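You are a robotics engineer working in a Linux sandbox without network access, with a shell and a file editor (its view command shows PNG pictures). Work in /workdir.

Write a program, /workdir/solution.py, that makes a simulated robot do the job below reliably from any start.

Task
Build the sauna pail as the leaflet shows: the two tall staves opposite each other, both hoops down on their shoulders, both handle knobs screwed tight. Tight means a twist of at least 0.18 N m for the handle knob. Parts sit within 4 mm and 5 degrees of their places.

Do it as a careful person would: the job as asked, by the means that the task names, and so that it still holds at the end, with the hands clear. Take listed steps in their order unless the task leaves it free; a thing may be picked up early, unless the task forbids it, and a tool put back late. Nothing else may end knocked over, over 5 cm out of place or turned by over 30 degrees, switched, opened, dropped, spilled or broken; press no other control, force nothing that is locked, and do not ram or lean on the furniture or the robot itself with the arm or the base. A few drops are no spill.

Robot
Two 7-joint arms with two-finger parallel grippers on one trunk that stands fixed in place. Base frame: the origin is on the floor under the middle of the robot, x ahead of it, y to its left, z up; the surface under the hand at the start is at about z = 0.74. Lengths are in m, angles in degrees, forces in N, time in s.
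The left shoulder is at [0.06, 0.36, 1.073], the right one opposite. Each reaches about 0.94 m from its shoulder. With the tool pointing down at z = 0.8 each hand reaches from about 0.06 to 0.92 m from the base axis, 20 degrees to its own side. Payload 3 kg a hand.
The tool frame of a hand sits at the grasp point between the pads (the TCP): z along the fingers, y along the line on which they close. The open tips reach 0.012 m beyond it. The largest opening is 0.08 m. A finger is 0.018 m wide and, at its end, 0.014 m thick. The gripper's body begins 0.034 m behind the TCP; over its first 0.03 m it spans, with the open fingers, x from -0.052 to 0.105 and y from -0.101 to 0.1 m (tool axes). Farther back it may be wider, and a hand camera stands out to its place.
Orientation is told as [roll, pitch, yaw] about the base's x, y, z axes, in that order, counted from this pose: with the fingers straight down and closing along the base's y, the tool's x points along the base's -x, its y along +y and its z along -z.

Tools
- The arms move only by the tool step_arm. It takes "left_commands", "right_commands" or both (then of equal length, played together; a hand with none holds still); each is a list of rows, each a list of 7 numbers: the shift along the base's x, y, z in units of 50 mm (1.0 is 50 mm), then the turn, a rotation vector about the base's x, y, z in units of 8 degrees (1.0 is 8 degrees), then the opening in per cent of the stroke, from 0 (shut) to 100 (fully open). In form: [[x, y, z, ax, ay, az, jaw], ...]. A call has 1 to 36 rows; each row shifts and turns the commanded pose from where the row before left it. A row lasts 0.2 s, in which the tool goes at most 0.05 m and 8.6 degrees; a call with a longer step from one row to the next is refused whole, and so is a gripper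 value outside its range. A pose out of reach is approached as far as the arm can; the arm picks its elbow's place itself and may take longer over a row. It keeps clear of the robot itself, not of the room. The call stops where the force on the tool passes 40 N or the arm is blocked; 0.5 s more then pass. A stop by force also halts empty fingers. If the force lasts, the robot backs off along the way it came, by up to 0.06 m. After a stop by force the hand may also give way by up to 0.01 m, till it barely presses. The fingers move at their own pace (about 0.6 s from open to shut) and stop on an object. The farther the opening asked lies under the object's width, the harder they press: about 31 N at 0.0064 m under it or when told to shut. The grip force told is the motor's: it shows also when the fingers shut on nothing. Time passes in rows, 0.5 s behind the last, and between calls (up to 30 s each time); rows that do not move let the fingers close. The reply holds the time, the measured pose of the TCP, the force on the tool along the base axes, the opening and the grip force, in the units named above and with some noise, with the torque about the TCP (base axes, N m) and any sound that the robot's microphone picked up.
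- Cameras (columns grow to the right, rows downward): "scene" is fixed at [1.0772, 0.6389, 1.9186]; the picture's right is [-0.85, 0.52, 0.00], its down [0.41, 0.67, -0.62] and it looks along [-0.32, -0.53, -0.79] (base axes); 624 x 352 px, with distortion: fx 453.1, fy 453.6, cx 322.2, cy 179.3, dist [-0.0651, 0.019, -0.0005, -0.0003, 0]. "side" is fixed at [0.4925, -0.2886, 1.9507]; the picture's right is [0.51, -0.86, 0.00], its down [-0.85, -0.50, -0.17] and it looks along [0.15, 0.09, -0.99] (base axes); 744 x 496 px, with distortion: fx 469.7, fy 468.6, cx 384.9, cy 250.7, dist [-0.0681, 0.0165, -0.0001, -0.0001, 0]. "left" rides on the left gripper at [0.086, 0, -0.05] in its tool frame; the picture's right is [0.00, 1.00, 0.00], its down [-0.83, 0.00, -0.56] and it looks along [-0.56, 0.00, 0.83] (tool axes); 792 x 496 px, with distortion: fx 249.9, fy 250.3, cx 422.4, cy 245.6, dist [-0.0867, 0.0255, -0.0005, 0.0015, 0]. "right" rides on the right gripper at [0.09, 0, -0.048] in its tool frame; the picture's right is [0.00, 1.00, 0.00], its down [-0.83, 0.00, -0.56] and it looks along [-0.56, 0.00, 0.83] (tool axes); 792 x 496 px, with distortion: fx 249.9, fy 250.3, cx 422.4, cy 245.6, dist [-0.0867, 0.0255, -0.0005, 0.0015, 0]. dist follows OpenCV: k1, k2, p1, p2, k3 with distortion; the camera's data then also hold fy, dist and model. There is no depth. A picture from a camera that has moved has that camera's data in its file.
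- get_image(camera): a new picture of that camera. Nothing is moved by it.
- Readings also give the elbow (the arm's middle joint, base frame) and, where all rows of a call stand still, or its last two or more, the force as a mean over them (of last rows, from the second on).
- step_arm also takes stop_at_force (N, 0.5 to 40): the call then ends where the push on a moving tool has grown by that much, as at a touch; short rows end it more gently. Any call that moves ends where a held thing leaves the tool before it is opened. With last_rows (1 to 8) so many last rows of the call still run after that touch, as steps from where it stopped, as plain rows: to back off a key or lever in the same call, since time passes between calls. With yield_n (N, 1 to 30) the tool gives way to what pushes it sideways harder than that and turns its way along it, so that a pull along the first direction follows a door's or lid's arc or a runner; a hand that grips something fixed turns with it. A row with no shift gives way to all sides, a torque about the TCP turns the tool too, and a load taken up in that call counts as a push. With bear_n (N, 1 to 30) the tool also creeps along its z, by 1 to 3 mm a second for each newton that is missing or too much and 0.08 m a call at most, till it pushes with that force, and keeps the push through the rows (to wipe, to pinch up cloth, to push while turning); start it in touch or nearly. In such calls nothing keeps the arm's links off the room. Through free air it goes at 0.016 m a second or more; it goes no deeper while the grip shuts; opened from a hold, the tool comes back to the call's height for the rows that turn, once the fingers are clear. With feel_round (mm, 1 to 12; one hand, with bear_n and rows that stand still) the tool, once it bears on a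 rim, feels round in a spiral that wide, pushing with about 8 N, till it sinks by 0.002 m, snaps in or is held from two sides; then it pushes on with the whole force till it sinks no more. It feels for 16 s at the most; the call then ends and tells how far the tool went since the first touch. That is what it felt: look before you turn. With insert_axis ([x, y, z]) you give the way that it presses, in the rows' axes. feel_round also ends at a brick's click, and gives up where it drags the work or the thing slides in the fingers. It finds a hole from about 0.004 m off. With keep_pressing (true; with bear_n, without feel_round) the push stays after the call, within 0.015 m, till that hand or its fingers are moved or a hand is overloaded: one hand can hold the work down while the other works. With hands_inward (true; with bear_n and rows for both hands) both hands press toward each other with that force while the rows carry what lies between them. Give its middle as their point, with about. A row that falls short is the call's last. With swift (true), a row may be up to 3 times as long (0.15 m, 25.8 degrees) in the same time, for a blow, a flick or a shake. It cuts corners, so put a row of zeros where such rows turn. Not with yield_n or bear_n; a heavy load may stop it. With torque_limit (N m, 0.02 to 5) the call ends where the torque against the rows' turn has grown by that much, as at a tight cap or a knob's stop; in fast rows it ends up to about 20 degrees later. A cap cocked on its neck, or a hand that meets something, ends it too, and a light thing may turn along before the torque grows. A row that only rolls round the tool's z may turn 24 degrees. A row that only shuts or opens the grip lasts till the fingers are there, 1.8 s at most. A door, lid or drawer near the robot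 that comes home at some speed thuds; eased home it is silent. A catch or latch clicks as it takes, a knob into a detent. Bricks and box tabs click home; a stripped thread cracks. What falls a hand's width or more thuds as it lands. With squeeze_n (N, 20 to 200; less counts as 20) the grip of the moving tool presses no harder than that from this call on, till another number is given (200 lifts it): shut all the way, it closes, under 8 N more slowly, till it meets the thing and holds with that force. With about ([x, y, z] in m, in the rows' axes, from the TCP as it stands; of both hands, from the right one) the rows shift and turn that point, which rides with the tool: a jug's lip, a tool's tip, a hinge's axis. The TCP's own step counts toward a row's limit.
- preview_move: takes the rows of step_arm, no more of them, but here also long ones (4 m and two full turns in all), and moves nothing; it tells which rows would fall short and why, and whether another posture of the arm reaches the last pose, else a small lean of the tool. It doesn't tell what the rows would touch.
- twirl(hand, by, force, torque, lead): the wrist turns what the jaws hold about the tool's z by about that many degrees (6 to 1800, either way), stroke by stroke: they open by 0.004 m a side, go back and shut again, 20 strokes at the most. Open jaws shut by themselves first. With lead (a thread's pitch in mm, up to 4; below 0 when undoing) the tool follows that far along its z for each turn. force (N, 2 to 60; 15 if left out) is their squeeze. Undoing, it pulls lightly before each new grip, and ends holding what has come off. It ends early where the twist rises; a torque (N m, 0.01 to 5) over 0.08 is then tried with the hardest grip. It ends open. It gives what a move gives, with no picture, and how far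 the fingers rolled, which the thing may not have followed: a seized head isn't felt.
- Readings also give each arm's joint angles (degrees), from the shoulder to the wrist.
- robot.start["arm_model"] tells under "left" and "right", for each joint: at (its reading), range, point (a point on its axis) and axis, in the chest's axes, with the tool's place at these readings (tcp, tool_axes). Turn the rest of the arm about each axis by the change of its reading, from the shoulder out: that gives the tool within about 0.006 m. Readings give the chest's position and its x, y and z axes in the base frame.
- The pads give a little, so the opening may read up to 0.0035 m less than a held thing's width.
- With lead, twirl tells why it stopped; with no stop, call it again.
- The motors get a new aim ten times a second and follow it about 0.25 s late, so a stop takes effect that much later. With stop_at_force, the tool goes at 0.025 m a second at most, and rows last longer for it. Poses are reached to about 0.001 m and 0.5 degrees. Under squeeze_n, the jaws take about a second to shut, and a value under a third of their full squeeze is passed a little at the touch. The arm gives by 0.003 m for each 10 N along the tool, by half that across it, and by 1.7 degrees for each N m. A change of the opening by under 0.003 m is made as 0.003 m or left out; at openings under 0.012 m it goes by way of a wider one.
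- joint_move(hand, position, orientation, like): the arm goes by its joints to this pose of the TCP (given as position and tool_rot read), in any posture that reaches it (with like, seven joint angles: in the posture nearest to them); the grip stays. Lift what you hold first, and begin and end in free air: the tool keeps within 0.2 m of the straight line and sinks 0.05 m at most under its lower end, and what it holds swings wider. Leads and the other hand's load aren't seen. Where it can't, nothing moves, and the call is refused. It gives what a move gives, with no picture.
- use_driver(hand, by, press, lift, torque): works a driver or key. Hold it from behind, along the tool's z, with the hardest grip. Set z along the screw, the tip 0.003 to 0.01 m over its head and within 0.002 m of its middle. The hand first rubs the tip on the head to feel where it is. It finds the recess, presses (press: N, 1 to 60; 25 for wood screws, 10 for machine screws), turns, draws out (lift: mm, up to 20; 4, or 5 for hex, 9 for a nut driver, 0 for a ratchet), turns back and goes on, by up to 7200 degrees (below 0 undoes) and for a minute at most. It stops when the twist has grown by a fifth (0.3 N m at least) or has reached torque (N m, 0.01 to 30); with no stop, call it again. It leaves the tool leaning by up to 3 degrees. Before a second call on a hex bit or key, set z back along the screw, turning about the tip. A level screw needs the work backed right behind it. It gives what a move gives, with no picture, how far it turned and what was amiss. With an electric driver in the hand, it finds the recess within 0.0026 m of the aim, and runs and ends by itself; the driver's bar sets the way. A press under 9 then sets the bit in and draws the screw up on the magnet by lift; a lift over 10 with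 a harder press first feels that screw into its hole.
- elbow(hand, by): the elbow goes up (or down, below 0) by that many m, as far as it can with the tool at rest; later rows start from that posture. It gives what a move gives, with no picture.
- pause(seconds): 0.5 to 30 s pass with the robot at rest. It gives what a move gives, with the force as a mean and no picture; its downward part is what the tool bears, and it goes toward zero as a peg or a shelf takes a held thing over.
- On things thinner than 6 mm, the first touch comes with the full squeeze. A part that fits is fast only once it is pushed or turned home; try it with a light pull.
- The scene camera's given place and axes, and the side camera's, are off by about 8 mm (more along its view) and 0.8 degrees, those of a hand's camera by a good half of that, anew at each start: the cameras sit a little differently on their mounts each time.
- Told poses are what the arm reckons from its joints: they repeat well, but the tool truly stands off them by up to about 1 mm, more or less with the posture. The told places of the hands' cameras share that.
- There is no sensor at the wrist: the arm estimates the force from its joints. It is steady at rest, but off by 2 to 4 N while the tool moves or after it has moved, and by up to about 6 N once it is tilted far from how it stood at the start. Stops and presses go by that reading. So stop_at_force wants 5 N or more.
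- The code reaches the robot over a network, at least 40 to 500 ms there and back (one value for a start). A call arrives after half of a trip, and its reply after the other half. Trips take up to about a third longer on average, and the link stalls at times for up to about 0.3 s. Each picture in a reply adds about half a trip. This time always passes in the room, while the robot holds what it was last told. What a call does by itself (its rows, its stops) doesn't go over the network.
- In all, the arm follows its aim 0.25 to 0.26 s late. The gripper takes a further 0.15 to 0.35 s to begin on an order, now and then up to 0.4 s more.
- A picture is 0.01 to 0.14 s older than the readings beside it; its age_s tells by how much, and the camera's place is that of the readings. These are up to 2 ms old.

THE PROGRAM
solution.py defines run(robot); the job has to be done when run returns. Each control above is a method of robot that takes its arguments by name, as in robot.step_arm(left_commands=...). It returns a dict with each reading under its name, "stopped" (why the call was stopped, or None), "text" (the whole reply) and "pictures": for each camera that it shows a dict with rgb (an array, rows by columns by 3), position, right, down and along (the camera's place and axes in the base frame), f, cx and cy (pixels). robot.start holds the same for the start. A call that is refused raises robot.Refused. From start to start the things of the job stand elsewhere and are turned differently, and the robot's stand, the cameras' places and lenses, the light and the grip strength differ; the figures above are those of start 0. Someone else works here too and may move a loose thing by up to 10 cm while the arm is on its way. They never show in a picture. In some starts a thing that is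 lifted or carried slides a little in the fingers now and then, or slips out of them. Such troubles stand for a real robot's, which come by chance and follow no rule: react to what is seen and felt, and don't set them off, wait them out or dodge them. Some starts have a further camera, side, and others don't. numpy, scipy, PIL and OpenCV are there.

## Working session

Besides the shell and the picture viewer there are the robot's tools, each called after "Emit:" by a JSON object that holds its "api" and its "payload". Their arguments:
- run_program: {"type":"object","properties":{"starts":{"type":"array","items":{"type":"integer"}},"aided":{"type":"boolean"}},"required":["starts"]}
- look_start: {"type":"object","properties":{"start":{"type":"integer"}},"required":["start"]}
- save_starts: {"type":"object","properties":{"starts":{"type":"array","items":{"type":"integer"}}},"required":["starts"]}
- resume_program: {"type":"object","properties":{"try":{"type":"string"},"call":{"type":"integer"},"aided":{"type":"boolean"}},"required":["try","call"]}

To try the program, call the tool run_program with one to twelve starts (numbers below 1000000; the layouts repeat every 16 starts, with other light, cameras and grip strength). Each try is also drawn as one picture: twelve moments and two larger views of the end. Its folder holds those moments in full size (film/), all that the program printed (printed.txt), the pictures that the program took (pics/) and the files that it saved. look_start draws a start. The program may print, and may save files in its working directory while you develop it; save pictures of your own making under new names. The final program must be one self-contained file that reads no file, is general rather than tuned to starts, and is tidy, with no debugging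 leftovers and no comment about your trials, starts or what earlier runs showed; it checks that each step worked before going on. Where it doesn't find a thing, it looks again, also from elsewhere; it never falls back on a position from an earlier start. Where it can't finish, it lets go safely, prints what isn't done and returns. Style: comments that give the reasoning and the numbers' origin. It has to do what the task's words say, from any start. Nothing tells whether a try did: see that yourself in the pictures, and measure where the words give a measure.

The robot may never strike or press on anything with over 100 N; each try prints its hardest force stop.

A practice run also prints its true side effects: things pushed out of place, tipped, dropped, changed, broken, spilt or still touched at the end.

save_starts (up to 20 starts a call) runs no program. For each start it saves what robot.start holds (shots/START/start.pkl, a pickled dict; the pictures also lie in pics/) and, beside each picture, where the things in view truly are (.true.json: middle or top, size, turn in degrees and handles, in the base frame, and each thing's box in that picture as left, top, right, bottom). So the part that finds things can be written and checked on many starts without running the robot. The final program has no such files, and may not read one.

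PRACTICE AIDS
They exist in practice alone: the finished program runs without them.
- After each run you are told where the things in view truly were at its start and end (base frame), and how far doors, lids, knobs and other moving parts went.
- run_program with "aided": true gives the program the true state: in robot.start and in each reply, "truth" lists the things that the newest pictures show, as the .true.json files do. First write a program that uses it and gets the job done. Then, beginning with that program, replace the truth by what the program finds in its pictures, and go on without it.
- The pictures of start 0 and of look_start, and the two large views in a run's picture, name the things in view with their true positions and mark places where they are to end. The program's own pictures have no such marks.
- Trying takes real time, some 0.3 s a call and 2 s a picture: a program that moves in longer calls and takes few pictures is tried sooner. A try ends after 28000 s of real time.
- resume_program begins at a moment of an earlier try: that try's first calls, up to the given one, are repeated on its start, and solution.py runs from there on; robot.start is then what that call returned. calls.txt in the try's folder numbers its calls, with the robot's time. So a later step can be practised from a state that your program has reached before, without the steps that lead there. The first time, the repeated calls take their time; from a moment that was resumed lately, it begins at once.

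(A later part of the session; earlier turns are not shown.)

View /workdir/v/a.png

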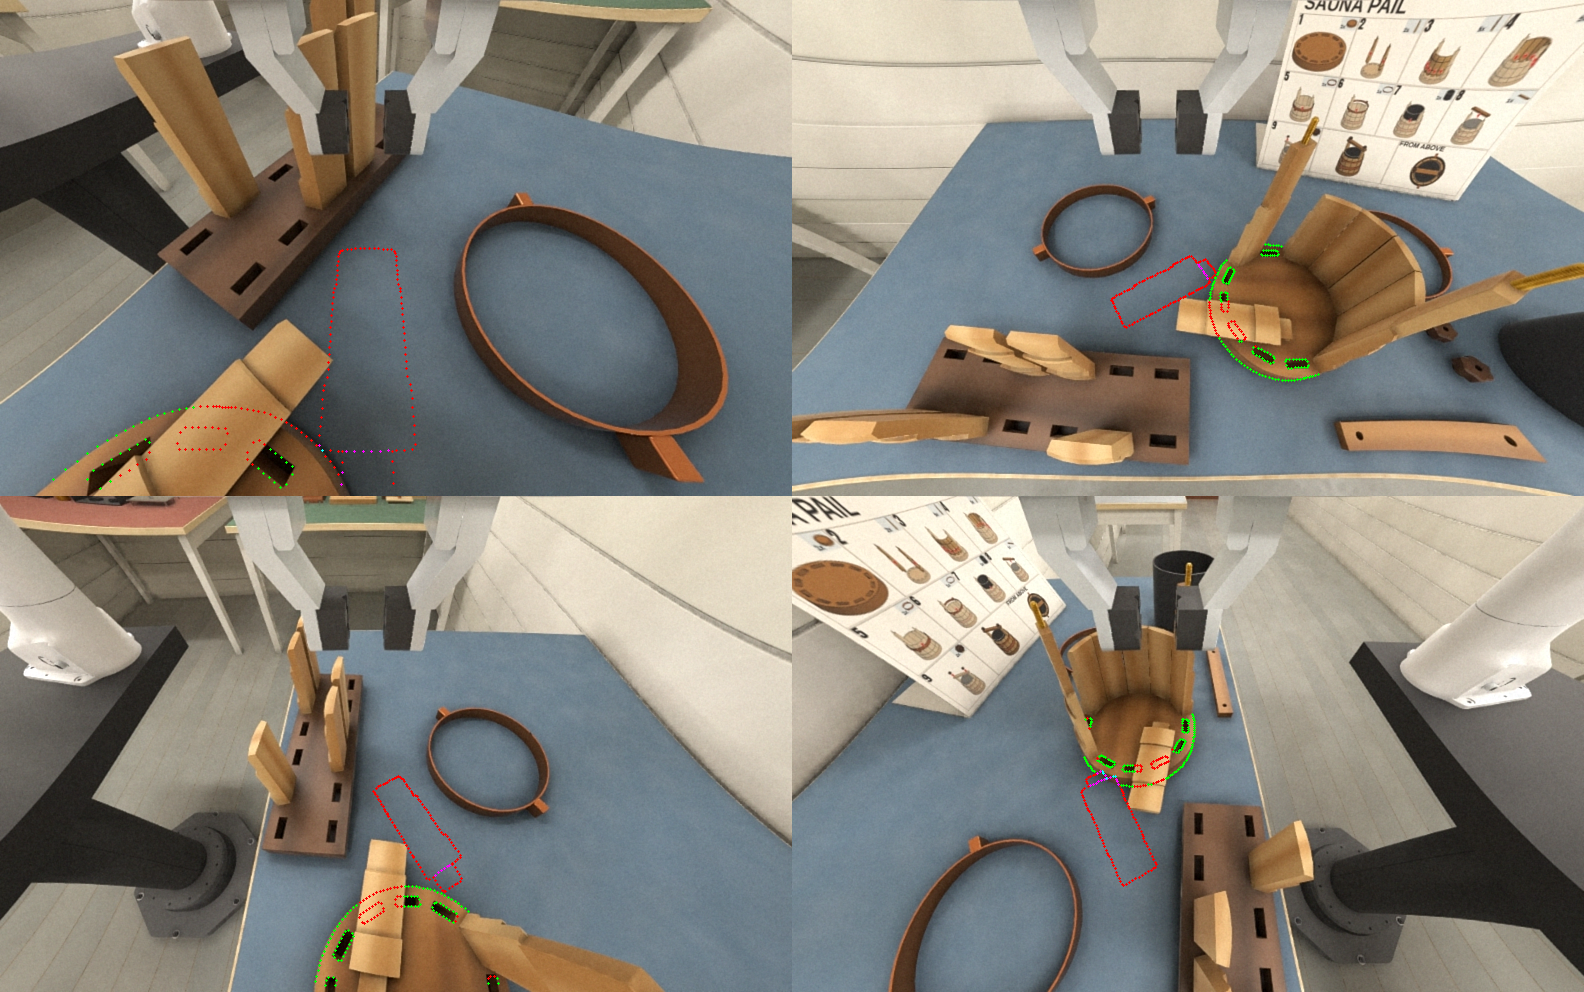

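```bash
cd /workdir; wc -l dev/src/*; cat dev/src/10_geometry.py dev/src/20_kit.py
```

```text
   265 dev/src/10_geometry.py
   112 dev/src/20_kit.py
   347 dev/src/30_vision.py
   200 dev/src/40_arm.py
   385 dev/src/50_bench.py
   646 dev/src/60_job.py
    12 dev/src/90_run.py
  1967 total
import itertools
from collections import namedtuple
from contextlib import suppress

import cv2
import numpy as np
from scipy.ndimage import map_coordinates
from scipy.spatial import ConvexHull
from scipy.spatial.transform import Rotation

# ------------------------------------------------------------------ frames
# Poses are 4 x 4 matrices in the base frame, lengths in m, angles in degrees.

TOLERANCE, TURN_TOLERANCE = 0.004, 5.0  # the task's
UP = np.array([0.0, 0.0, 1.0])
FINGERS_DOWN = np.diag([-1.0, 1.0, -1.0, 1.0])  # the tool's axes at zero roll, pitch and yaw


def frame(position=(0, 0, 0), yaw=0.0, pitch=0.0, roll=0.0):
    pose = np.eye(4)
    pose[:3, :3] = Rotation.from_euler("xyz", [roll, pitch, yaw], degrees=True).as_matrix()
    pose[:3, 3] = position
    return pose


def tool(position, yaw=0.0, lean=0.0, roll=0.0):
    """A tool pose. It leans about the closing line; below 0 the camera's side is the low one."""
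    return frame(position, yaw, lean, roll) @ FINGERS_DOWN


def tool_angles(pose):
    """Yaw, lean and roll, as tool() takes them."""
    return Rotation.from_matrix((pose @ FINGERS_DOWN)[:3, :3]).as_euler("xyz", degrees=True)[::-1]


def upright(pose):
    """The tool pose with the same closing line that leans least."""
    across = pose[:3, 1]
    down = unit(across * across[2] - UP)
    pose = pose.copy()
    pose[:3, :3] = np.array([np.cross(across, down), across, down]).T
    return pose


def backed(pose, by):
    """The tool pose as nearly straight above as the fingers can slide off what is between them."""
    return shifted(pose, -by * upright(pose)[:3, 2])


def inverse(pose):
    back = np.eye(4)
    back[:3, :3] = pose[:3, :3].T
    back[:3, 3] = -pose[:3, :3].T @ pose[:3, 3]
    return back


def carry(pose, points):
    return np.asarray(points, float) @ pose[:3, :3].T + pose[:3, 3]


def shifted(pose, by):
    pose = pose.copy()
    pose[:3, 3] += by
    return pose


def placed(pose, position):
    return shifted(pose, position - pose[:3, 3])


def sliding(start, goal):
    """Six poses along the level way from the start to over the goal; the first quarter is left out."""
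    return [shifted(start, share * (goal - start)[:3, 3] * (1, 1, 0)) for share in np.linspace(0.25, 1, 6)]


def twist(step):
    """The pose of a small step: a shift in m, then a rotation vector in radians."""
    pose = np.eye(4)
    pose[:3, :3] = Rotation.from_rotvec(step[3:]).as_matrix()
    pose[:3, 3] = step[:3]
    return pose


def unit(vectors):
    return vectors / (np.linalg.norm(vectors, axis=-1, keepdims=True) + 1e-12)


def heading(angle):
    return np.array([np.cos(np.radians(angle)), np.sin(np.radians(angle)), 0.0])


def bearing(vector):
    return np.degrees(np.arctan2(vector[1], vector[0]))


def wrap(angle, period=360.0):
    return (angle + period / 2) % period - period / 2


def yaw_of(pose):
    return bearing(pose[:3, 0])


def tilt_of(pose):
    return np.degrees(np.arccos(np.clip(pose[2, 2], -1, 1)))


def apart(a, b):
    """Distance and angle between two poses."""
    turn = Rotation.from_matrix(a[:3, :3] @ b[:3, :3].T).magnitude()
    return np.linalg.norm(a[:3, 3] - b[:3, 3]), np.degrees(turn)


# ------------------------------------------------------------------ solids
# One model of each thing serves both to find it in pictures and to keep clear of it.

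def prism(outline, low, high):
    return [(x, y, z) for x, y in outline for z in (low, high)]


def box(xs, ys, zs):
    return list(itertools.product(xs, ys, zs))


def circle(radius, count=48, x=0.0, y=0.0):
    return [(x + radius * c, y + radius * s) for c, s, _ in map(heading, np.arange(count) * 360 / count)]


class Shape:
    """A union of convex solids, each given by its corners. Holes are (anticlockwise outline,
    height) on a face that looks up; only their rims are modelled."""

    def __init__(self, solids, holes=(), spacing=0.004):
        self.solids = [np.array(corners, float) for corners in solids]
        planes, edges = [], []
        for corners in self.solids:
            hull = ConvexHull(corners)
            _, first = np.unique(np.round(hull.equations, 5) + 0.0, axis=0, return_index=True)
            planes.append(hull.equations[first])
            for face, others in enumerate(hull.neighbors):
                for k, other in enumerate(others):
                    sides = hull.equations[[face, other], :3]
                    if face < other and sides[0] @ sides[1] < 0.9999:
                        edges.append((*corners[np.delete(hull.simplices[face], k)], *sides, False))
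        for outline, z in holes:
            rim = np.c_[outline, np.full(len(outline), z)]
            for a, b in zip(rim, np.roll(rim, -1, axis=0)):
                edges.append((a, b, UP, unit(np.cross(UP, b - a)), True))
        samples = []
        for a, b, one, two, hole in edges:
            count = max(1, round(np.linalg.norm(b - a) / spacing))
            samples += [np.r_[a + (b - a) * (k + 0.5) / count, unit(b - a), one, two, hole]
                        for k in range(count)]
        samples = np.array(samples)
        self.points, self.tangents, self.one, self.two = (samples[:, k:k + 3] for k in (0, 3, 6, 9))
        self.hole = samples[:, 12] > 0
        self.planes = np.vstack(planes).astype(np.float32)
        self.starts = np.cumsum([0] + [len(p) for p in planes[:-1]])
        self.corners = np.vstack(self.solids)
        self.low, self.high = self.corners.min(axis=0), self.corners.max(axis=0)
        self.box, self.middle = np.array(box(*zip(self.low, self.high))), (self.low + self.high) / 2
        dense = np.vstack([self.corners, self.points])
        self.skin = dense[np.unique(np.round(dense / 0.004), axis=0, return_index=True)[1]]

    def distance(self, points):
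        """How far each point lies outside; a lower bound, and exact in front of a face."""
        beyond = points.astype(np.float32) @ self.planes[:, :3].T + self.planes[:, 3]
        return np.maximum.reduceat(beyond, self.starts, axis=1).min(axis=1)

    def nearest(self, points, within):
        points = points[((points > self.low - within) & (points < self.high + within)).all(axis=1)]
        return min(within, float(self.distance(points).min())) if len(points) else within

    def first_hit(self, origin, rays):
        """The multiple of each ray at which it meets the shape; infinite where it passes by."""
        hits = np.full(len(rays), np.inf)
        ends = (np.array([self.low, self.high]) - origin)[:, None] / np.where(rays == 0, 1e-9, rays)
        near = ends.min(axis=0).max(axis=1) <= ends.max(axis=0).min(axis=1)
        rate = (rays[near] @ self.planes[:, :3].T).astype(np.float32)
        rate[rate == 0] = 1e-9
        at = -(self.planes[:, :3] @ origin + self.planes[:, 3]).astype(np.float32) / rate
        enter = np.maximum.reduceat(np.where(rate < 0, at, -np.inf), self.starts, axis=1)
        leave = np.minimum.reduceat(np.where(rate > 0, at, np.inf), self.starts, axis=1)
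        hits[near] = np.where((enter < leave) & (enter > 0), enter, np.inf).min(axis=1)
        return hits


class Place:
    """A pose that counts from a parent, if it has one: a thing to sit in or on, or a hand."""

    def __init__(self, local, parent=None):
        self.local, self.parent = local, parent

    @property
    def pose(self):
        return self.local if self.parent is None else self.parent.pose @ self.local

    @pose.setter
    def pose(self, pose):
        local = pose.copy() if self.parent is None else inverse(self.parent.pose) @ pose
        local[:3, :3] = Rotation.from_matrix(local[:3, :3]).as_matrix()  # or rounding errors would build up
        self.local = local

    @property
    def position(self):
        return self.pose[:3, 3]


class Thing(Place):
    def __init__(self, name, shape, local, parent=None):
        super().__init__(local, parent)
        self.name, self.shape = name, shape

    @property
    def place(self):
        return Place(self.local, self.parent)

    @place.setter
    def place(self, place):
        self.local, self.parent = place.local, place.parent

    @property
    def middle(self):
        return carry(self.pose, self.shape.middle)

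    @property
    def fallen(self):
        """Whether it is loose, yet does not stand on the table."""
        return self.parent is None and (tilt_of(self.pose) > TURN_TOLERANCE or self.position[2] > TABLE + TOLERANCE)

    def excess(self, seat):
        """How far its highest-standing corner is over where it would be on the seat."""
        return (carry(self.pose, self.shape.corners) - carry(seat.pose, self.shape.corners))[:, 2].max()

    def rests_on(self, seat):
        shift, turn = apart(self.pose, seat.pose)
        return max(shift, self.excess(seat)) < TOLERANCE and turn < TURN_TOLERANCE


class Room:
    """Some things as they stand now, to try many poses against."""

    def __init__(self, things):
        self.things = list(things)
        self.poses = [thing.pose for thing in self.things]
        boxes = np.array([carry(p, t.shape.box) for t, p in zip(self.things, self.poses)]).reshape(-1, 8, 3)
        self.low, self.high = boxes.min(axis=1), boxes.max(axis=1)

    def gaps(self, bodies, within=0.03):
        """For each thing, the free space to the nearest of the (shape, pose) pairs, up to `within`."""
        gaps = np.full(len(self.things), within)
        for shape, pose in bodies:
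            corners = carry(pose, shape.corners)
            near = (self.low - within < corners.max(axis=0)) & (self.high + within > corners.min(axis=0))
            for k in np.flatnonzero(near.all(axis=1)):
                other, between = self.things[k].shape, inverse(self.poses[k]) @ pose
                gaps[k] = min(gaps[k], other.nearest(carry(between, shape.skin), within),
                              shape.nearest(carry(inverse(between), other.skin), within))
        return gaps

    def first_hit(self, origin, rays):
        hits = np.full(len(rays), np.inf)
        for thing, pose in zip(self.things, self.poses):
            hits = np.minimum(hits, thing.shape.first_hit(carry(inverse(pose), origin), rays @ pose[:3, :3]))
        return hits


# ------------------------------------------------------------------ the kit
# The parts' own dimensions, measured on close pictures of them; good to about 0.5 mm.

TABLE = 0.74
TABLE_TOP = np.array([(0.52, -0.85), (1.1, 0.45)])  # its near right and far left corner
BOTTOM_HEIGHT = 0.028
SLOT_RADIUS = 0.0795  # of the twelve slots, and so of the tenons, studs and the bar's holes
TENON = 0.020
SHOULDERS, STAVE_HEIGHT, NECK_HEIGHT, STUD_HEIGHT = (0.0305, 0.0905), 0.125, 0.195, 0.218  # above the tenon
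RACK_HEIGHT, RACK_ROWS, RACK_PITCH = 0.027, 0.066, 0.053
LINER_RADIUS, LINER_HEIGHT = 0.071, 0.139
BAR_HEIGHT, KNOB_HEIGHT = 0.014, 0.020


def on_table(pose):
    return frame((*pose[:2, 3], TABLE), yaw_of(pose))


def tipped(shape, pitch, spin=0):
    """A pose on the table, spun about its own axis and then tipped over towards x."""
    pose = frame(pitch=pitch) @ frame(yaw=spin)
    return shifted(pose, (TABLE - carry(pose, shape.corners)[:, 2].min()) * UP)


def stave_shape(tall):
    """The origin is where the tenon meets the body; x points out of the pail."""

    def section(radius, z):
        # A twelfth of the ring, less 0.6 mm a side, flat on the inside.
        half = 15 - np.degrees(0.0006 / radius)
        arc = [radius * heading(a) + [-SLOT_RADIUS, 0, z] for a in np.linspace(-half, half, 5)]
        return arc + box([-0.0054], (-0.0194, 0.0194), [z])

    def step(radius, low, high, chamfer):
        return section(radius, low) + section(radius, high - 1.8 * chamfer) + section(radius - chamfer, high)

    tenon = box((-0.0046, 0.0046), (-0.0127, 0.0127), (0.001, 0.0034 - TENON)) + box((-0.003, 0.003), (-0.011, 0.011), [-TENON])
    body = [step(0.0945, 0, SHOULDERS[0], 0.001), step(0.0902, 0.028, SHOULDERS[1], 0.001), step(0.0862, 0.088, STAVE_HEIGHT, 0.0032)]
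    return Shape([tenon] + body + NECK.solids * tall)


def ledges(tall):
    """The short edges across a stave's two sides, as pairs of ends: at its top, its upper shoulder and its neck."""
    top, chamfer, foot, shoulder = (radius * heading(14.6) + (-SLOT_RADIUS, 0, z) for radius, z in (
        (0.083, STAVE_HEIGHT), (0.0862, STAVE_HEIGHT - 0.0058), (0.0862, SHOULDERS[1]), (0.0892, SHOULDERS[1])))
    ends = [((-0.0054, 0.0194, STAVE_HEIGHT), top), (top, chamfer), (foot, shoulder)]
    ends += [box((-0.0054, 0.0046), [0.0126], [NECK_HEIGHT]), box((-0.002, 0.002), [0.002], [STUD_HEIGHT])] * tall
    return np.vstack([ends, np.array(ends) * (1, -1, 1)])


def tube(radius, wall, height, count):
    outer, inner = circle(radius, count), circle(radius - wall, count)
    return [prism([outer[k - 1], outer[k], inner[k - 1], inner[k]], 0, height) for k in range(count)]


def hoop_shape(radius, height):
    """The two ears lie along x."""
    ears = [box((s * (radius - 0.001), s * (radius + 0.018)), (-0.0068, 0.0068), (0, height)) for s in (-1, 1)]
    return Shape(tube(radius, 0.002, height, 48) + ears, spacing=0.006)


def knob_shape():
    """Three pairs of lobes, one of them along x, on a brass collar."""
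    solids = [prism(circle(0.009, 16), 0, 0.0065)]
    for axis in (0, 60, 120):
        solids.append([0.009 * heading(axis + end) + radius * heading(axis + end + a) + z * UP
                       for end in (0, 180) for a in range(-75, 76, 30)
                       for radius, z in ((0.0062, 0.0062), (0.0062, 0.0181), (0.0043, KNOB_HEIGHT))])
    return Shape(solids, [(circle(0.0034, 16), KNOB_HEIGHT)])


SLOTS = [frame(SLOT_RADIUS * heading(30 * k) + BOTTOM_HEIGHT * UP, 30 * k) for k in range(12)]
RACK_SLOTS = [frame((row * RACK_ROWS, (k - 2.5) * RACK_PITCH, RACK_HEIGHT)) for row in (0.5, -0.5) for k in range(6)]
SLOT_OUTLINE = [(0.0049, -0.0134, 0), (0.0049, 0.0134, 0), (-0.0049, 0.0134, 0), (-0.0049, -0.0134, 0)]

NECK = Shape([box((-0.0054, 0.0046), (-0.0166, 0.0166), [0.119]) + box((-0.0054, 0.0046), (-0.0126, 0.0126), [NECK_HEIGHT]),
              prism(circle(0.003, 10), NECK_HEIGHT - 0.001, STUD_HEIGHT - 0.001) + prism(circle(0.0022, 10), NECK_HEIGHT, STUD_HEIGHT)])
SHORT, TALL = stave_shape(False), stave_shape(True)
LEDGES = {SHORT: ledges(False), TALL: ledges(True)}
BOTTOM = Shape([prism(circle(0.095, 72), 0, BOTTOM_HEIGHT)],
               [(carry(slot, SLOT_OUTLINE)[:, :2], BOTTOM_HEIGHT) for slot in SLOTS])
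RACK = Shape([box((-0.0513, 0.0513), (-0.1588, 0.1588), (0, RACK_HEIGHT))],
             [(carry(slot, SLOT_OUTLINE)[:, :2], RACK_HEIGHT) for slot in RACK_SLOTS], spacing=0.006)
WIDE_HOOP, NARROW_HOOP = hoop_shape(0.093, 0.024), hoop_shape(0.089, 0.014)
EARS = {hoop: Shape(hoop.solids[-2:], spacing=0.003) for hoop in (WIDE_HOOP, NARROW_HOOP)}
LINER = Shape(tube(LINER_RADIUS, 0.003, LINER_HEIGHT, 36) + [prism(circle(0.069, 12), 0, 0.003)], spacing=0.008)
BAR = Shape([box((-0.097, 0.097), (-0.013, 0.013), (0, BAR_HEIGHT))],
            [(circle(0.0041, 16, x), BAR_HEIGHT) for x in (-SLOT_RADIUS, SLOT_RADIUS)])
KNOB = knob_shape()

# What falls comes to lie on a face: a stave on its flat one or on its shoulders, a knob on its
# collar, on two lobes or on its head.
UPRIGHT, ON_LOBES = [frame(TABLE * UP)], [tipped(KNOB, 90, spin) for spin in range(30, 360, 60)]
RESTS = {shape: [tipped(shape, 90, 180), tipped(shape, 94)] for shape in (SHORT, TALL)}
RESTS[KNOB] = [UPRIGHT[0], ON_LOBES[0], tipped(KNOB, 180)]

# The hand in its tool frame, after the robot's description and the hands' pictures of each other.
HAND = Shape([box((-0.020, 0.020), (-0.102, 0.102), [-0.035]) + box((-0.032, 0.032), (-0.102, 0.102), (-0.085, -0.1)),
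              box((-0.053, -0.02), (-0.018, 0.018), (-0.047, -0.085)),  # plug
              box([0.025], (-0.008, 0.008), (-0.08, -0.1)) + box([0.085], (-0.008, 0.008), (-0.062, -0.082)),  # stalk
              [(x, y, z) for x, z in ((0.074, -0.062), (0.096, -0.044), (0.112, -0.066), (0.09, -0.085))
               for y in (-0.013, 0.013)],  # camera
              prism(circle(0.045, 12), -0.1, -0.155),  # flange
              prism(circle(0.03, 8, -0.048, -0.048) + circle(0.04, 8), -0.108, -0.14)], spacing=0.006)
# One finger, with its pad's face at y = 0.
FINGER = Shape([box((-0.009, 0.009), (0, 0.009), [0.0115]) + box((-0.009, 0.009), (0, 0.014), (0.004, -0.011)),
                box((-0.009, 0.009), (0.007, 0.015), [-0.002]) + box((-0.0105, 0.0105), (0.002, 0.028), [-0.036])])
# Round the wrist's centre: x points to the flange, or to the elbow; y is the axis of joint 6.
WRIST = Shape([box((-0.05, 0.135), (-0.055, 0.055), (-0.056, 0.082))], spacing=0.02)
FOREARM = Shape([box((-0.055, 0.38), (-0.06, 0.13), (-0.055, 0.055))], spacing=0.02)
```

```bash
cd /workdir; cat dev/src/30_vision.py
```

```text
# ------------------------------------------------------------------ vision
# Things are found roughly by their colour against the blue table, then exactly by laying their
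# model's outline on the edges in the pictures.

class View:
    """One picture of a hand's camera."""

    def __init__(self, picture, arm):
        self.arm, self.lens = arm, picture
        self.told, self.tool = camera_pose(picture), arm.pose
        self.hand = [Thing("hand", shape, pose) for shape, pose in arm.hand_bodies(arm.pose, arm.width)]
        self.rgb = cv2.GaussianBlur(picture["rgb"].astype(np.float32), (0, 0), 0.7)
        self.carved = None

    @property
    def pose(self):
        return self.told @ self.arm.mount

    def project(self, points):
        """Pixels (column, row) of points in the base frame, by OpenCV's lens model."""
        local = carry(inverse(self.pose), points)
        x, y = np.moveaxis(np.clip(local[..., :2] / np.maximum(local[..., 2:], 1e-3), -3, 3), -1, 0)
        k1, k2, p1, p2, k3 = self.lens["dist"]
        r2 = x * x + y * y
        gain = 1 + r2 * (k1 + r2 * (k2 + r2 * k3))
        return np.stack([self.lens["f"] * (x * gain + 2 * p1 * x * y + p2 * (r2 + 2 * x * x)) + self.lens["cx"],
                         self.lens["fy"] * (y * gain + 2 * p2 * x * y + p1 * (r2 + 2 * y * y)) + self.lens["cy"]], -1)

    def shows(self, points):
        """Which points are in the picture, short of its border and of the gripper's body, which
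        fills the last tenth of the rows."""
        pixels = self.project(points)
        rows, columns = self.rgb.shape[:2]
        ahead = carry(inverse(self.pose), points)[..., 2] > 0.02
        return ahead & (pixels > 6).all(axis=-1) & (pixels < (columns - 6, rows - 6)).all(axis=-1)

    def outline(self, group, things):
        """The visible samples of the group's outlines and hole rims: point, tangent, outward
        direction, and what lies beyond (TABLE_BEYOND...)."""
        eye, found = self.pose[:3, 3], []
        for thing in group:
            shape, pose = thing.shape, self.pose_of(thing)
            rays = shape.points - carry(inverse(pose), eye)
            front = [(rays * side).sum(axis=1) < 0 for side in (shape.one, shape.two)]
            keep = np.where(shape.hole, front[0], front[0] != front[1])
            outward = unit(np.cross(shape.tangents, rays))
            outward *= np.sign((outward * (shape.one + shape.two)).sum(axis=1))[:, None]
            outward[shape.hole] = shape.two[shape.hole]
            kind = np.where(shape.hole, HOLE_BEYOND, LIGHT_BEYOND if shape is LINER else TABLE_BEYOND)
            found.append(np.c_[carry(pose, shape.points), shape.tangents @ pose[:3, :3].T, outward @ pose[:3, :3].T, kind][keep])
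        found = np.vstack(found)
        found = found[self.shows(found[:, :3])]
        # Rays that pass beside a sample tell whether it is hidden and what it stands against, then
        # whether it borders on a mere crack, and last whether it only just peeps out from behind something.
        others = [t for t in things if t not in group]
        for among, aside, least in ((things, 0.0006, 0.006), (things, 0.0025, 0.006), (others, -0.002, -0.001)):
            room = Room([Thing(t.name, t.shape, self.pose_of(t)) for t in among] + self.hand)
            rays, hole = found[:, :3] + aside * found[:, 6:9] - eye, found[:, 9] == HOLE_BEYOND
            beyond = (room.first_hit(eye, rays) - 1) * np.linalg.norm(rays, axis=1)
            if aside > 0:
                landing = eye[:2] + rays[:, :2] * (TABLE - eye[2]) / np.minimum(rays[:, 2:], -1e-6)
                free = np.isinf(beyond) & ((landing > TABLE_TOP[0]) & (landing < TABLE_TOP[1])).all(axis=1)
                found[~(free | hole), 9] = THING_BEYOND
            found = found[beyond > np.where(hole, -0.001, least)]
        # An edge that is seen end on gets no more say than the pixels that it covers.
        found = found[np.unique(self.project(found[:, :3]) // 2, axis=0, return_index=True)[1]]
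        return found[:, :3], found[:, 3:6], found[:, 6:9], found[:, 9].astype(int)

    def pose_of(self, thing):
        """Where a thing is in this picture: a held one has moved on with the hand since."""
        return self.tool @ thing.local if thing.parent is self.arm else thing.pose

    def edges(self, points, tangents, outward, kind, reach):
        """Seeks the edge within `reach` across each sample. Gives how far off it lies (px), how
        the sample's pixel follows its point (px per m), and the edge's contrast."""
        pixels = self.project(points)
        along = unit(self.project(points + 1e-4 * tangents) - pixels)
        across = np.c_[-along[:, 1], along[:, 0]]
        slope = np.stack([((self.project(points + step) - pixels) * across).sum(axis=1)
                          for step in 1e-4 * np.eye(3)], axis=1) / 1e-4
        sense = np.sign((slope * outward).sum(axis=1))[:, None]
        across, slope = across * sense, slope * sense
        step = np.maximum(np.linalg.norm(slope, axis=1) * reach, 2.0) / 10
        offsets = step[:, None] * np.arange(-11, 12)
        half = np.maximum(step, 1.0)[:, None]
        inner, outer = (sample(self.rgb, pixels[:, None] + (offsets + s * half)[..., None] * across[:, None])
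                        for s in (-1, 1))
        change = outer - inner
        # From wood to the table the colour turns bluer, which it doesn't to a shaded face.
        # A hole is simply darker, and whatever lies round the black liner is lighter or bluer.
        light = np.linalg.norm(inner[..., ::2], axis=2).mean(axis=1, keepdims=True) + 10
        bluer = (outer[..., 2] * inner[..., 0] - inner[..., 2] * outer[..., 0]) / light + 0.1 * change[..., 2]
        contrast = np.choose(kind[:, None], [bluer, -0.5 * change[..., 0], 0.3 * np.linalg.norm(change, axis=2),
                                             change.mean(axis=2) + np.abs(change[..., 2] - change[..., 0])])
        middle = contrast[:, 1:-1]
        peaks = (middle >= contrast[:, :-2]) & (middle > contrast[:, 2:])
        best = np.argmax(peaks * middle * np.exp(-0.005 * np.arange(-10, 11) ** 2), axis=1)
        each = np.arange(len(best))
        a, b, c = (contrast[each, best + k] for k in range(3))
        off = step * (best - 10 + np.clip(0.5 * (a - c) / np.minimum(a - 2 * b + c, -1e-6), -0.5, 0.5))
        return off, slope, b * peaks[each, best]

    def materials(self):
        """Per pixel, from 0 to 1: not the table (or hidden by the hand), wood or copper, black."""
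        if self.carved is None:
            # The table is the bluest thing at its height; its colour takes out the camera's cast.
            spots = np.dstack([GRID, np.full(GRID.shape[:2], TABLE)])[::8, ::8]
            red, _, blue = sample(self.rgb, self.project(spots))[self.shows(spots)].T + 5
            ratio = np.percentile(blue / red, 80)
            light = np.median(blue[blue / red > 0.95 * ratio])
            red, blue = self.rgb[..., 0] * ratio / 1.36, self.rgb[..., 2]
            hue = (blue - red) / (blue + red + 20)  # 0.14 on the table, 0 on grey, under -0.15 on wood
            warm, dark = np.clip((-0.06 - hue) / 0.1, 0, 1), np.clip((0.55 - blue / light) / 0.15, 0, 1)
            solid, black = np.maximum(np.clip((0.08 - hue) / 0.05, 0, 1), dark), dark * (1 - warm)
            self.carved = cv2.dilate(np.dstack([solid, warm, black]).astype(np.float32), np.ones((3, 3)))
            for part in self.hand:
                corners = carry(part.pose, part.shape.skin)
                self.paint(self.carved, corners[self.shows(corners)], (1, 0, 0), 7)
        return self.carved

    def paint(self, image, corners, colour, margin):
        """Fills the convex outline of the corners, and so many pixels round it."""
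        if self.shows(corners).any():
            hull = cv2.convexHull(self.project(corners).astype(np.int32))
            cv2.fillConvexPoly(image, hull, colour)
            cv2.polylines(image, [hull], True, colour, 2 * margin + 1)

    def surprise(self, things):
        """Per pixel: 1 where wood shows, -2 where something else does, 0 where these things or the hand are."""
        like = 3 * self.materials()[..., WARM] - 2
        for thing in things + self.hand:
            for solid in thing.shape.solids:
                self.paint(like, carry(thing.pose, solid), 0, 1)
        return like

    def ledges(self, stave, things):
        """How many more of the visible points on a stave's ledges have an edge on them than have none."""
        one, two = np.repeat(carry(stave.pose, LEDGES[stave.shape]), 3, axis=0).transpose(1, 0, 2)
        points = one + (two - one) * np.resize([0.25, 0.5, 0.75], (len(one), 1))
        rays = points - self.pose[:3, 3]
        beyond = (Room(things + self.hand).first_hit(self.pose[:3, 3], rays) - 1) * np.linalg.norm(rays, axis=1)
        contrast = self.edges(points, unit(two - one), stave.pose[:3, 2], np.array([THING_BEYOND]), 0.0015)[2]
        faint = (0.6 * FAINT) ** 2  # two faces of the same wood differ less than two things do
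        return ((contrast ** 2 - faint) / (contrast ** 2 + faint))[self.shows(points) & (beyond > -0.001)].sum()


TABLE_BEYOND, HOLE_BEYOND, THING_BEYOND, LIGHT_BEYOND = range(4)
WARM, BLACK = 1, 2
FAINT = 5.0  # grey levels; the cameras' grain stays under this


def camera_pose(picture):
    pose = frame(picture["position"])
    pose[:3, :3] = Rotation.from_matrix(np.array([picture[k] for k in ("right", "down", "along")]).T).as_matrix()
    return pose


def sample(image, pixels, outside=0):
    pixels = pixels.astype(np.float32)
    return cv2.remap(image, pixels[..., 0], pixels[..., 1], cv2.INTER_LINEAR, borderValue=outside)


def spread(shift, turn):
    """How far a pose may be off, as one standard deviation: three shifts in mm, three turns in degrees."""
    return np.r_[np.array(shift) / 1000, np.radians(turn)]


STANDING = spread((10, 10, 0.5), (0.1, 0.1, 10))
MOUNT = spread((8, 8, 8), (0.5, 0.5, 0.5))  # after the robot's description


def fit(thing, views, things, freedom=STANDING, reach=0.004, pivot=None, calibrate=False):
    """Moves the thing, with what rests on it, till its outline lies on the pictures' edges. It turns
    about the pivot, or else its own origin. With `calibrate` the camera's mount is fitted too."""
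    group = [t for t in things if thing in (t, t.parent)]
    if pivot is None:
        pivot = frame(thing.middle) if thing.fallen else thing.pose
    scale = np.r_[freedom, MOUNT if calibrate else []]
    total = np.zeros(len(scale))

    def levers(points, slope, about):
        return np.c_[slope @ about[:3, :3], np.cross(points - about[:3, 3], slope) @ about[:3, :3]]

    for now in np.geomspace(reach, 0.001, 3 + int(reach / 0.002)):
        rows, offs, weights, widths = [], [], [], []
        for view in views:
            points, tangents, outward, kind = view.outline(group, things)
            if len(points):
                off, slope, contrast = view.edges(points, tangents, outward, kind, now)
                rows.append(np.c_[levers(points, slope, pivot), -levers(points, slope, view.pose)][:, :len(scale)])
                offs.append(off)
                weights.append(np.clip(contrast / FAINT - 1, 0, 1) * np.where(kind == THING_BEYOND, 0.4, 1))
                widths.append(np.maximum(0.5, np.linalg.norm(slope, axis=1) * now / 4))
        if not rows:
            return
        rows, offs, weights, widths = (np.concatenate(a) for a in (rows, offs, weights, widths))
        rows = rows * scale
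        # Neighbouring samples share their errors: all count as no more than 80 independent ones.
        weights = weights * min(1, 80 * len(views) / (weights.sum() + 1e-9))
        step = np.zeros(len(scale))
        for _ in range(12):
            weighted = rows.T * (weights / (widths ** 2 + (offs - rows @ step) ** 2))  # Cauchy's weights
            step = np.linalg.solve(weighted @ rows + np.eye(len(scale)), weighted @ offs - total)
        total += step
        step = step * scale
        thing.pose = pivot @ twist(step[:6]) @ inverse(pivot) @ thing.pose
        pivot = pivot @ twist(step[:6])
        if calibrate:
            views[0].arm.mount = views[0].arm.mount @ twist(step[6:])


def match(group, views, things):
    """The share of the group's visible outline that has an edge on it, and the number of samples.
    Edges against other things count less, as they may be faint, or be the other thing's."""
    good = count = 0
    for view in views:
        points, tangents, outward, kind = view.outline(group, things)
        if len(points):
            off, slope, contrast = view.edges(points, tangents, outward, kind, 0.002)
            found = (np.abs(off) < np.maximum(1.5, 0.0012 * np.linalg.norm(slope, axis=1))) & (contrast > 1.5 * FAINT)
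            weights = np.where(kind == THING_BEYOND, 0.25, 1)
            good += weights @ found
            count += weights.sum()
    return good / max(count, 1), count


CELL = 0.002
GRID = np.stack(np.meshgrid(np.arange(0.35, 1.1, CELL), np.arange(-0.85, 0.55, CELL), indexing="ij"), axis=-1)


def filled(views, points, material):
    """For each point, how surely no picture shows the table through it, and how surely it is then
    filled by that material."""
    solid, like = 1.0, 0.0
    for view in views:
        values = sample(view.materials(), np.where(view.shows(points)[..., None], view.project(points), -9), (1, 0, 0))
        solid, like = np.minimum(solid, values[..., 0]), np.maximum(like, values[..., material])
    return solid, solid * like


def bare_table(views, things):
    """The cells of GRID that have nothing on them but these things, and lie 12 mm from all else."""
    points = np.dstack([GRID, np.full(GRID.shape[:2], TABLE)])
    bare = (filled(views, points, WARM)[0] < 0.5) | inside(things, points + 0.002 * UP, 0.012)
    bare = cv2.morphologyEx(bare.astype(np.uint8), cv2.MORPH_CLOSE, np.ones((15, 15)))  # what they hide
    return cv2.erode(bare, np.ones((13, 13)), borderValue=0)


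def candidates(group, views, material, yaws, others, count=4):
    """The likeliest poses of a group on the table, as it would stand if turned by one of the yaws
    and shifted. Two level cuts through it are matched against what the pictures leave filled."""
    origin = group[0].position * (1, 1, 0)
    corners = np.vstack([carry(t.pose, t.shape.corners) for t in group]) - origin
    size = int(np.linalg.norm(corners[:, :2], axis=1).max() / CELL) + 9
    patch = CELL * (np.moveaxis(np.indices((2 * size + 1,) * 2), 0, -1) - size)
    shadow = np.zeros(patch.shape[:2], np.uint8)
    for thing in group:
        for solid in thing.shape.solids:
            cells = np.round((carry(thing.pose, solid) - origin)[:, 1::-1] / CELL + size).astype(np.int32)
            cv2.fillConvexPoly(shadow, cv2.convexHull(cells), 1)
    away = cv2.distanceTransform(1 - shadow, cv2.DIST_L2, 3) * CELL
    ring = (away > 0.004) & (away < 0.014)
    scores, pairs = 0, []
    for share in (0.3, 0.9):
        z = TABLE + share * (corners[:, 2].max() - TABLE)
        points = np.dstack([GRID, np.full(GRID.shape[:2], z)])
        cut = inside(group, np.dstack([patch, np.full(patch.shape[:2], z)]) + origin, 0.0012)
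        solid, like = filled(views, points, material) * ~inside(others, points, 0.003)
        pairs += [(like, cut / cut.sum()), (solid, ring / -ring.sum())]
    for seen, template in pairs:
        turned = (cv2.warpAffine(template, cv2.getRotationMatrix2D((size, size), yaw, 1), template.shape) for yaw in yaws)
        scores = scores + np.array([cv2.filter2D(seen.astype(np.float32), -1, t) for t in turned])
    best, poses = scores.max(axis=0), []
    for _ in range(count):
        cell = np.unravel_index(best.argmax(), best.shape)
        if best[cell] < 0.2:  # a perfect match makes 2
            break
        poses.append(frame((*GRID[cell], 0), yaws[scores[:, cell[0], cell[1]].argmax()]) @ shifted(group[0].pose, -origin))
        best[np.linalg.norm(GRID - GRID[cell], axis=2) < 0.025] = 0
    return poses


def fallen_candidates(thing, views, others, top, count=6):
    """The likeliest poses of a thing that may lie or lean anyhow: where it accounts for most of what
    the others don't, as close as can be to what is under it. Random poses are tried against a
    map of 4 mm cubes, and the best 60 are shaken ever more finely."""
    surprises, size = [view.surprise(others) for view in views], 2 * CELL
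    ground = np.dstack([GRID, np.full(GRID.shape[:2], TABLE)])[::2, ::2]
    beyond = cv2.dilate(top, np.ones((13, 13)))[::2, ::2] == 0  # the leaflet has wood in its drawings
    layers, support = [], 0.0
    for z in np.arange(0, 0.24, size):
        points = ground + z * UP
        seen = np.mean([sample(surprise, view.project(points)) * view.shows(points) for view, surprise in zip(views, surprises)], axis=0)
        taken = inside(others, points, -0.002)
        support = np.where(taken, z, support)
        layers.append(np.where(taken | beyond, -2, seen - 6 * np.minimum(z - support, 0.03)))
    worth, random = np.dstack(layers), np.random.default_rng(0)
    middle = thing.shape.skin.mean(axis=0)
    body = random.choice(thing.shape.skin, 100) - middle
    radii = np.sqrt(body.var(axis=0).sum() - body.var(axis=0))  # of gyration, about its three axes

    def rate(turns, places):
        points = body @ turns.transpose(0, 2, 1) + places[:, None] - ground[0, 0]
        return map_coordinates(worth, points.T / size, order=1, mode="grid-constant", cval=-2).mean(axis=0)

    spots = ground[0, 0] + size * np.transpose(np.unravel_index(np.argsort(-worth.ravel())[:300], worth.shape))
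    turns = Rotation.from_quat(random.normal(size=(20000, 4))).as_matrix()
    places = random.choice(spots, len(turns)) - (turns @ random.choice(body, len(turns))[..., None])[..., 0]
    best = np.argsort(-rate(turns, places))[:60]
    for reach in np.geomspace(0.02, 0.0015, 50):
        shake = reach * random.normal(size=(60 * 30, 6)) * random.random((60 * 30, 1))
        shake[::30] = 0
        turns = np.repeat(turns[best], 30, axis=0) @ Rotation.from_rotvec(shake[:, 3:] / radii).as_matrix()
        places = np.repeat(places[best], 30, axis=0) + shake[:, :3]
        rates = rate(turns, places)
        best = 30 * np.arange(60) + rates.reshape(60, 30).argmax(axis=1)
    poses = []
    for k in sorted(best, key=lambda k: -rates[k]):
        pose = shifted(twist(np.r_[-turns[k] @ middle, Rotation.from_matrix(turns[k]).as_rotvec()]), places[k])
        if all(apart(pose, other)[0] > 0.01 or apart(pose, other)[1] > 15 for other in poses):
            poses.append(pose)
    return poses[:count]


def lying_poses(thing):
    """The ways in which a thing could lie flat where it is. A stave's direction shows from afar, a knob's doesn't."""
    turns = bearing(thing.pose[:3, 2]) + np.arange(0, 360, 40 if thing.shape is KNOB else 180)
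    poses = [frame(yaw=turn) @ rest for rest in RESTS[thing.shape] for turn in turns]
    return [shifted(pose, (thing.middle - carry(pose, thing.shape.middle)) * (1, 1, 0)) for pose in poses]


def flipped_poses(thing):
    """As it is, turned over, and end for end."""
    middle = thing.shape.middle
    return [thing.pose @ frame(middle, yaw, pitch) @ frame(-middle) for yaw in (0, 180) for pitch in (0, 180)]


def inside(things, points, margin):
    flat, found = points.reshape(-1, 3), np.zeros(points[..., 0].size, bool)
    for thing in things:
        local = carry(inverse(thing.pose), flat)
        near = ((local > thing.shape.low - margin) & (local < thing.shape.high + margin)).all(axis=1)
        if near.any():
            found[near] |= thing.shape.distance(local[near]) < margin
    return found.reshape(points.shape[:-1])
```

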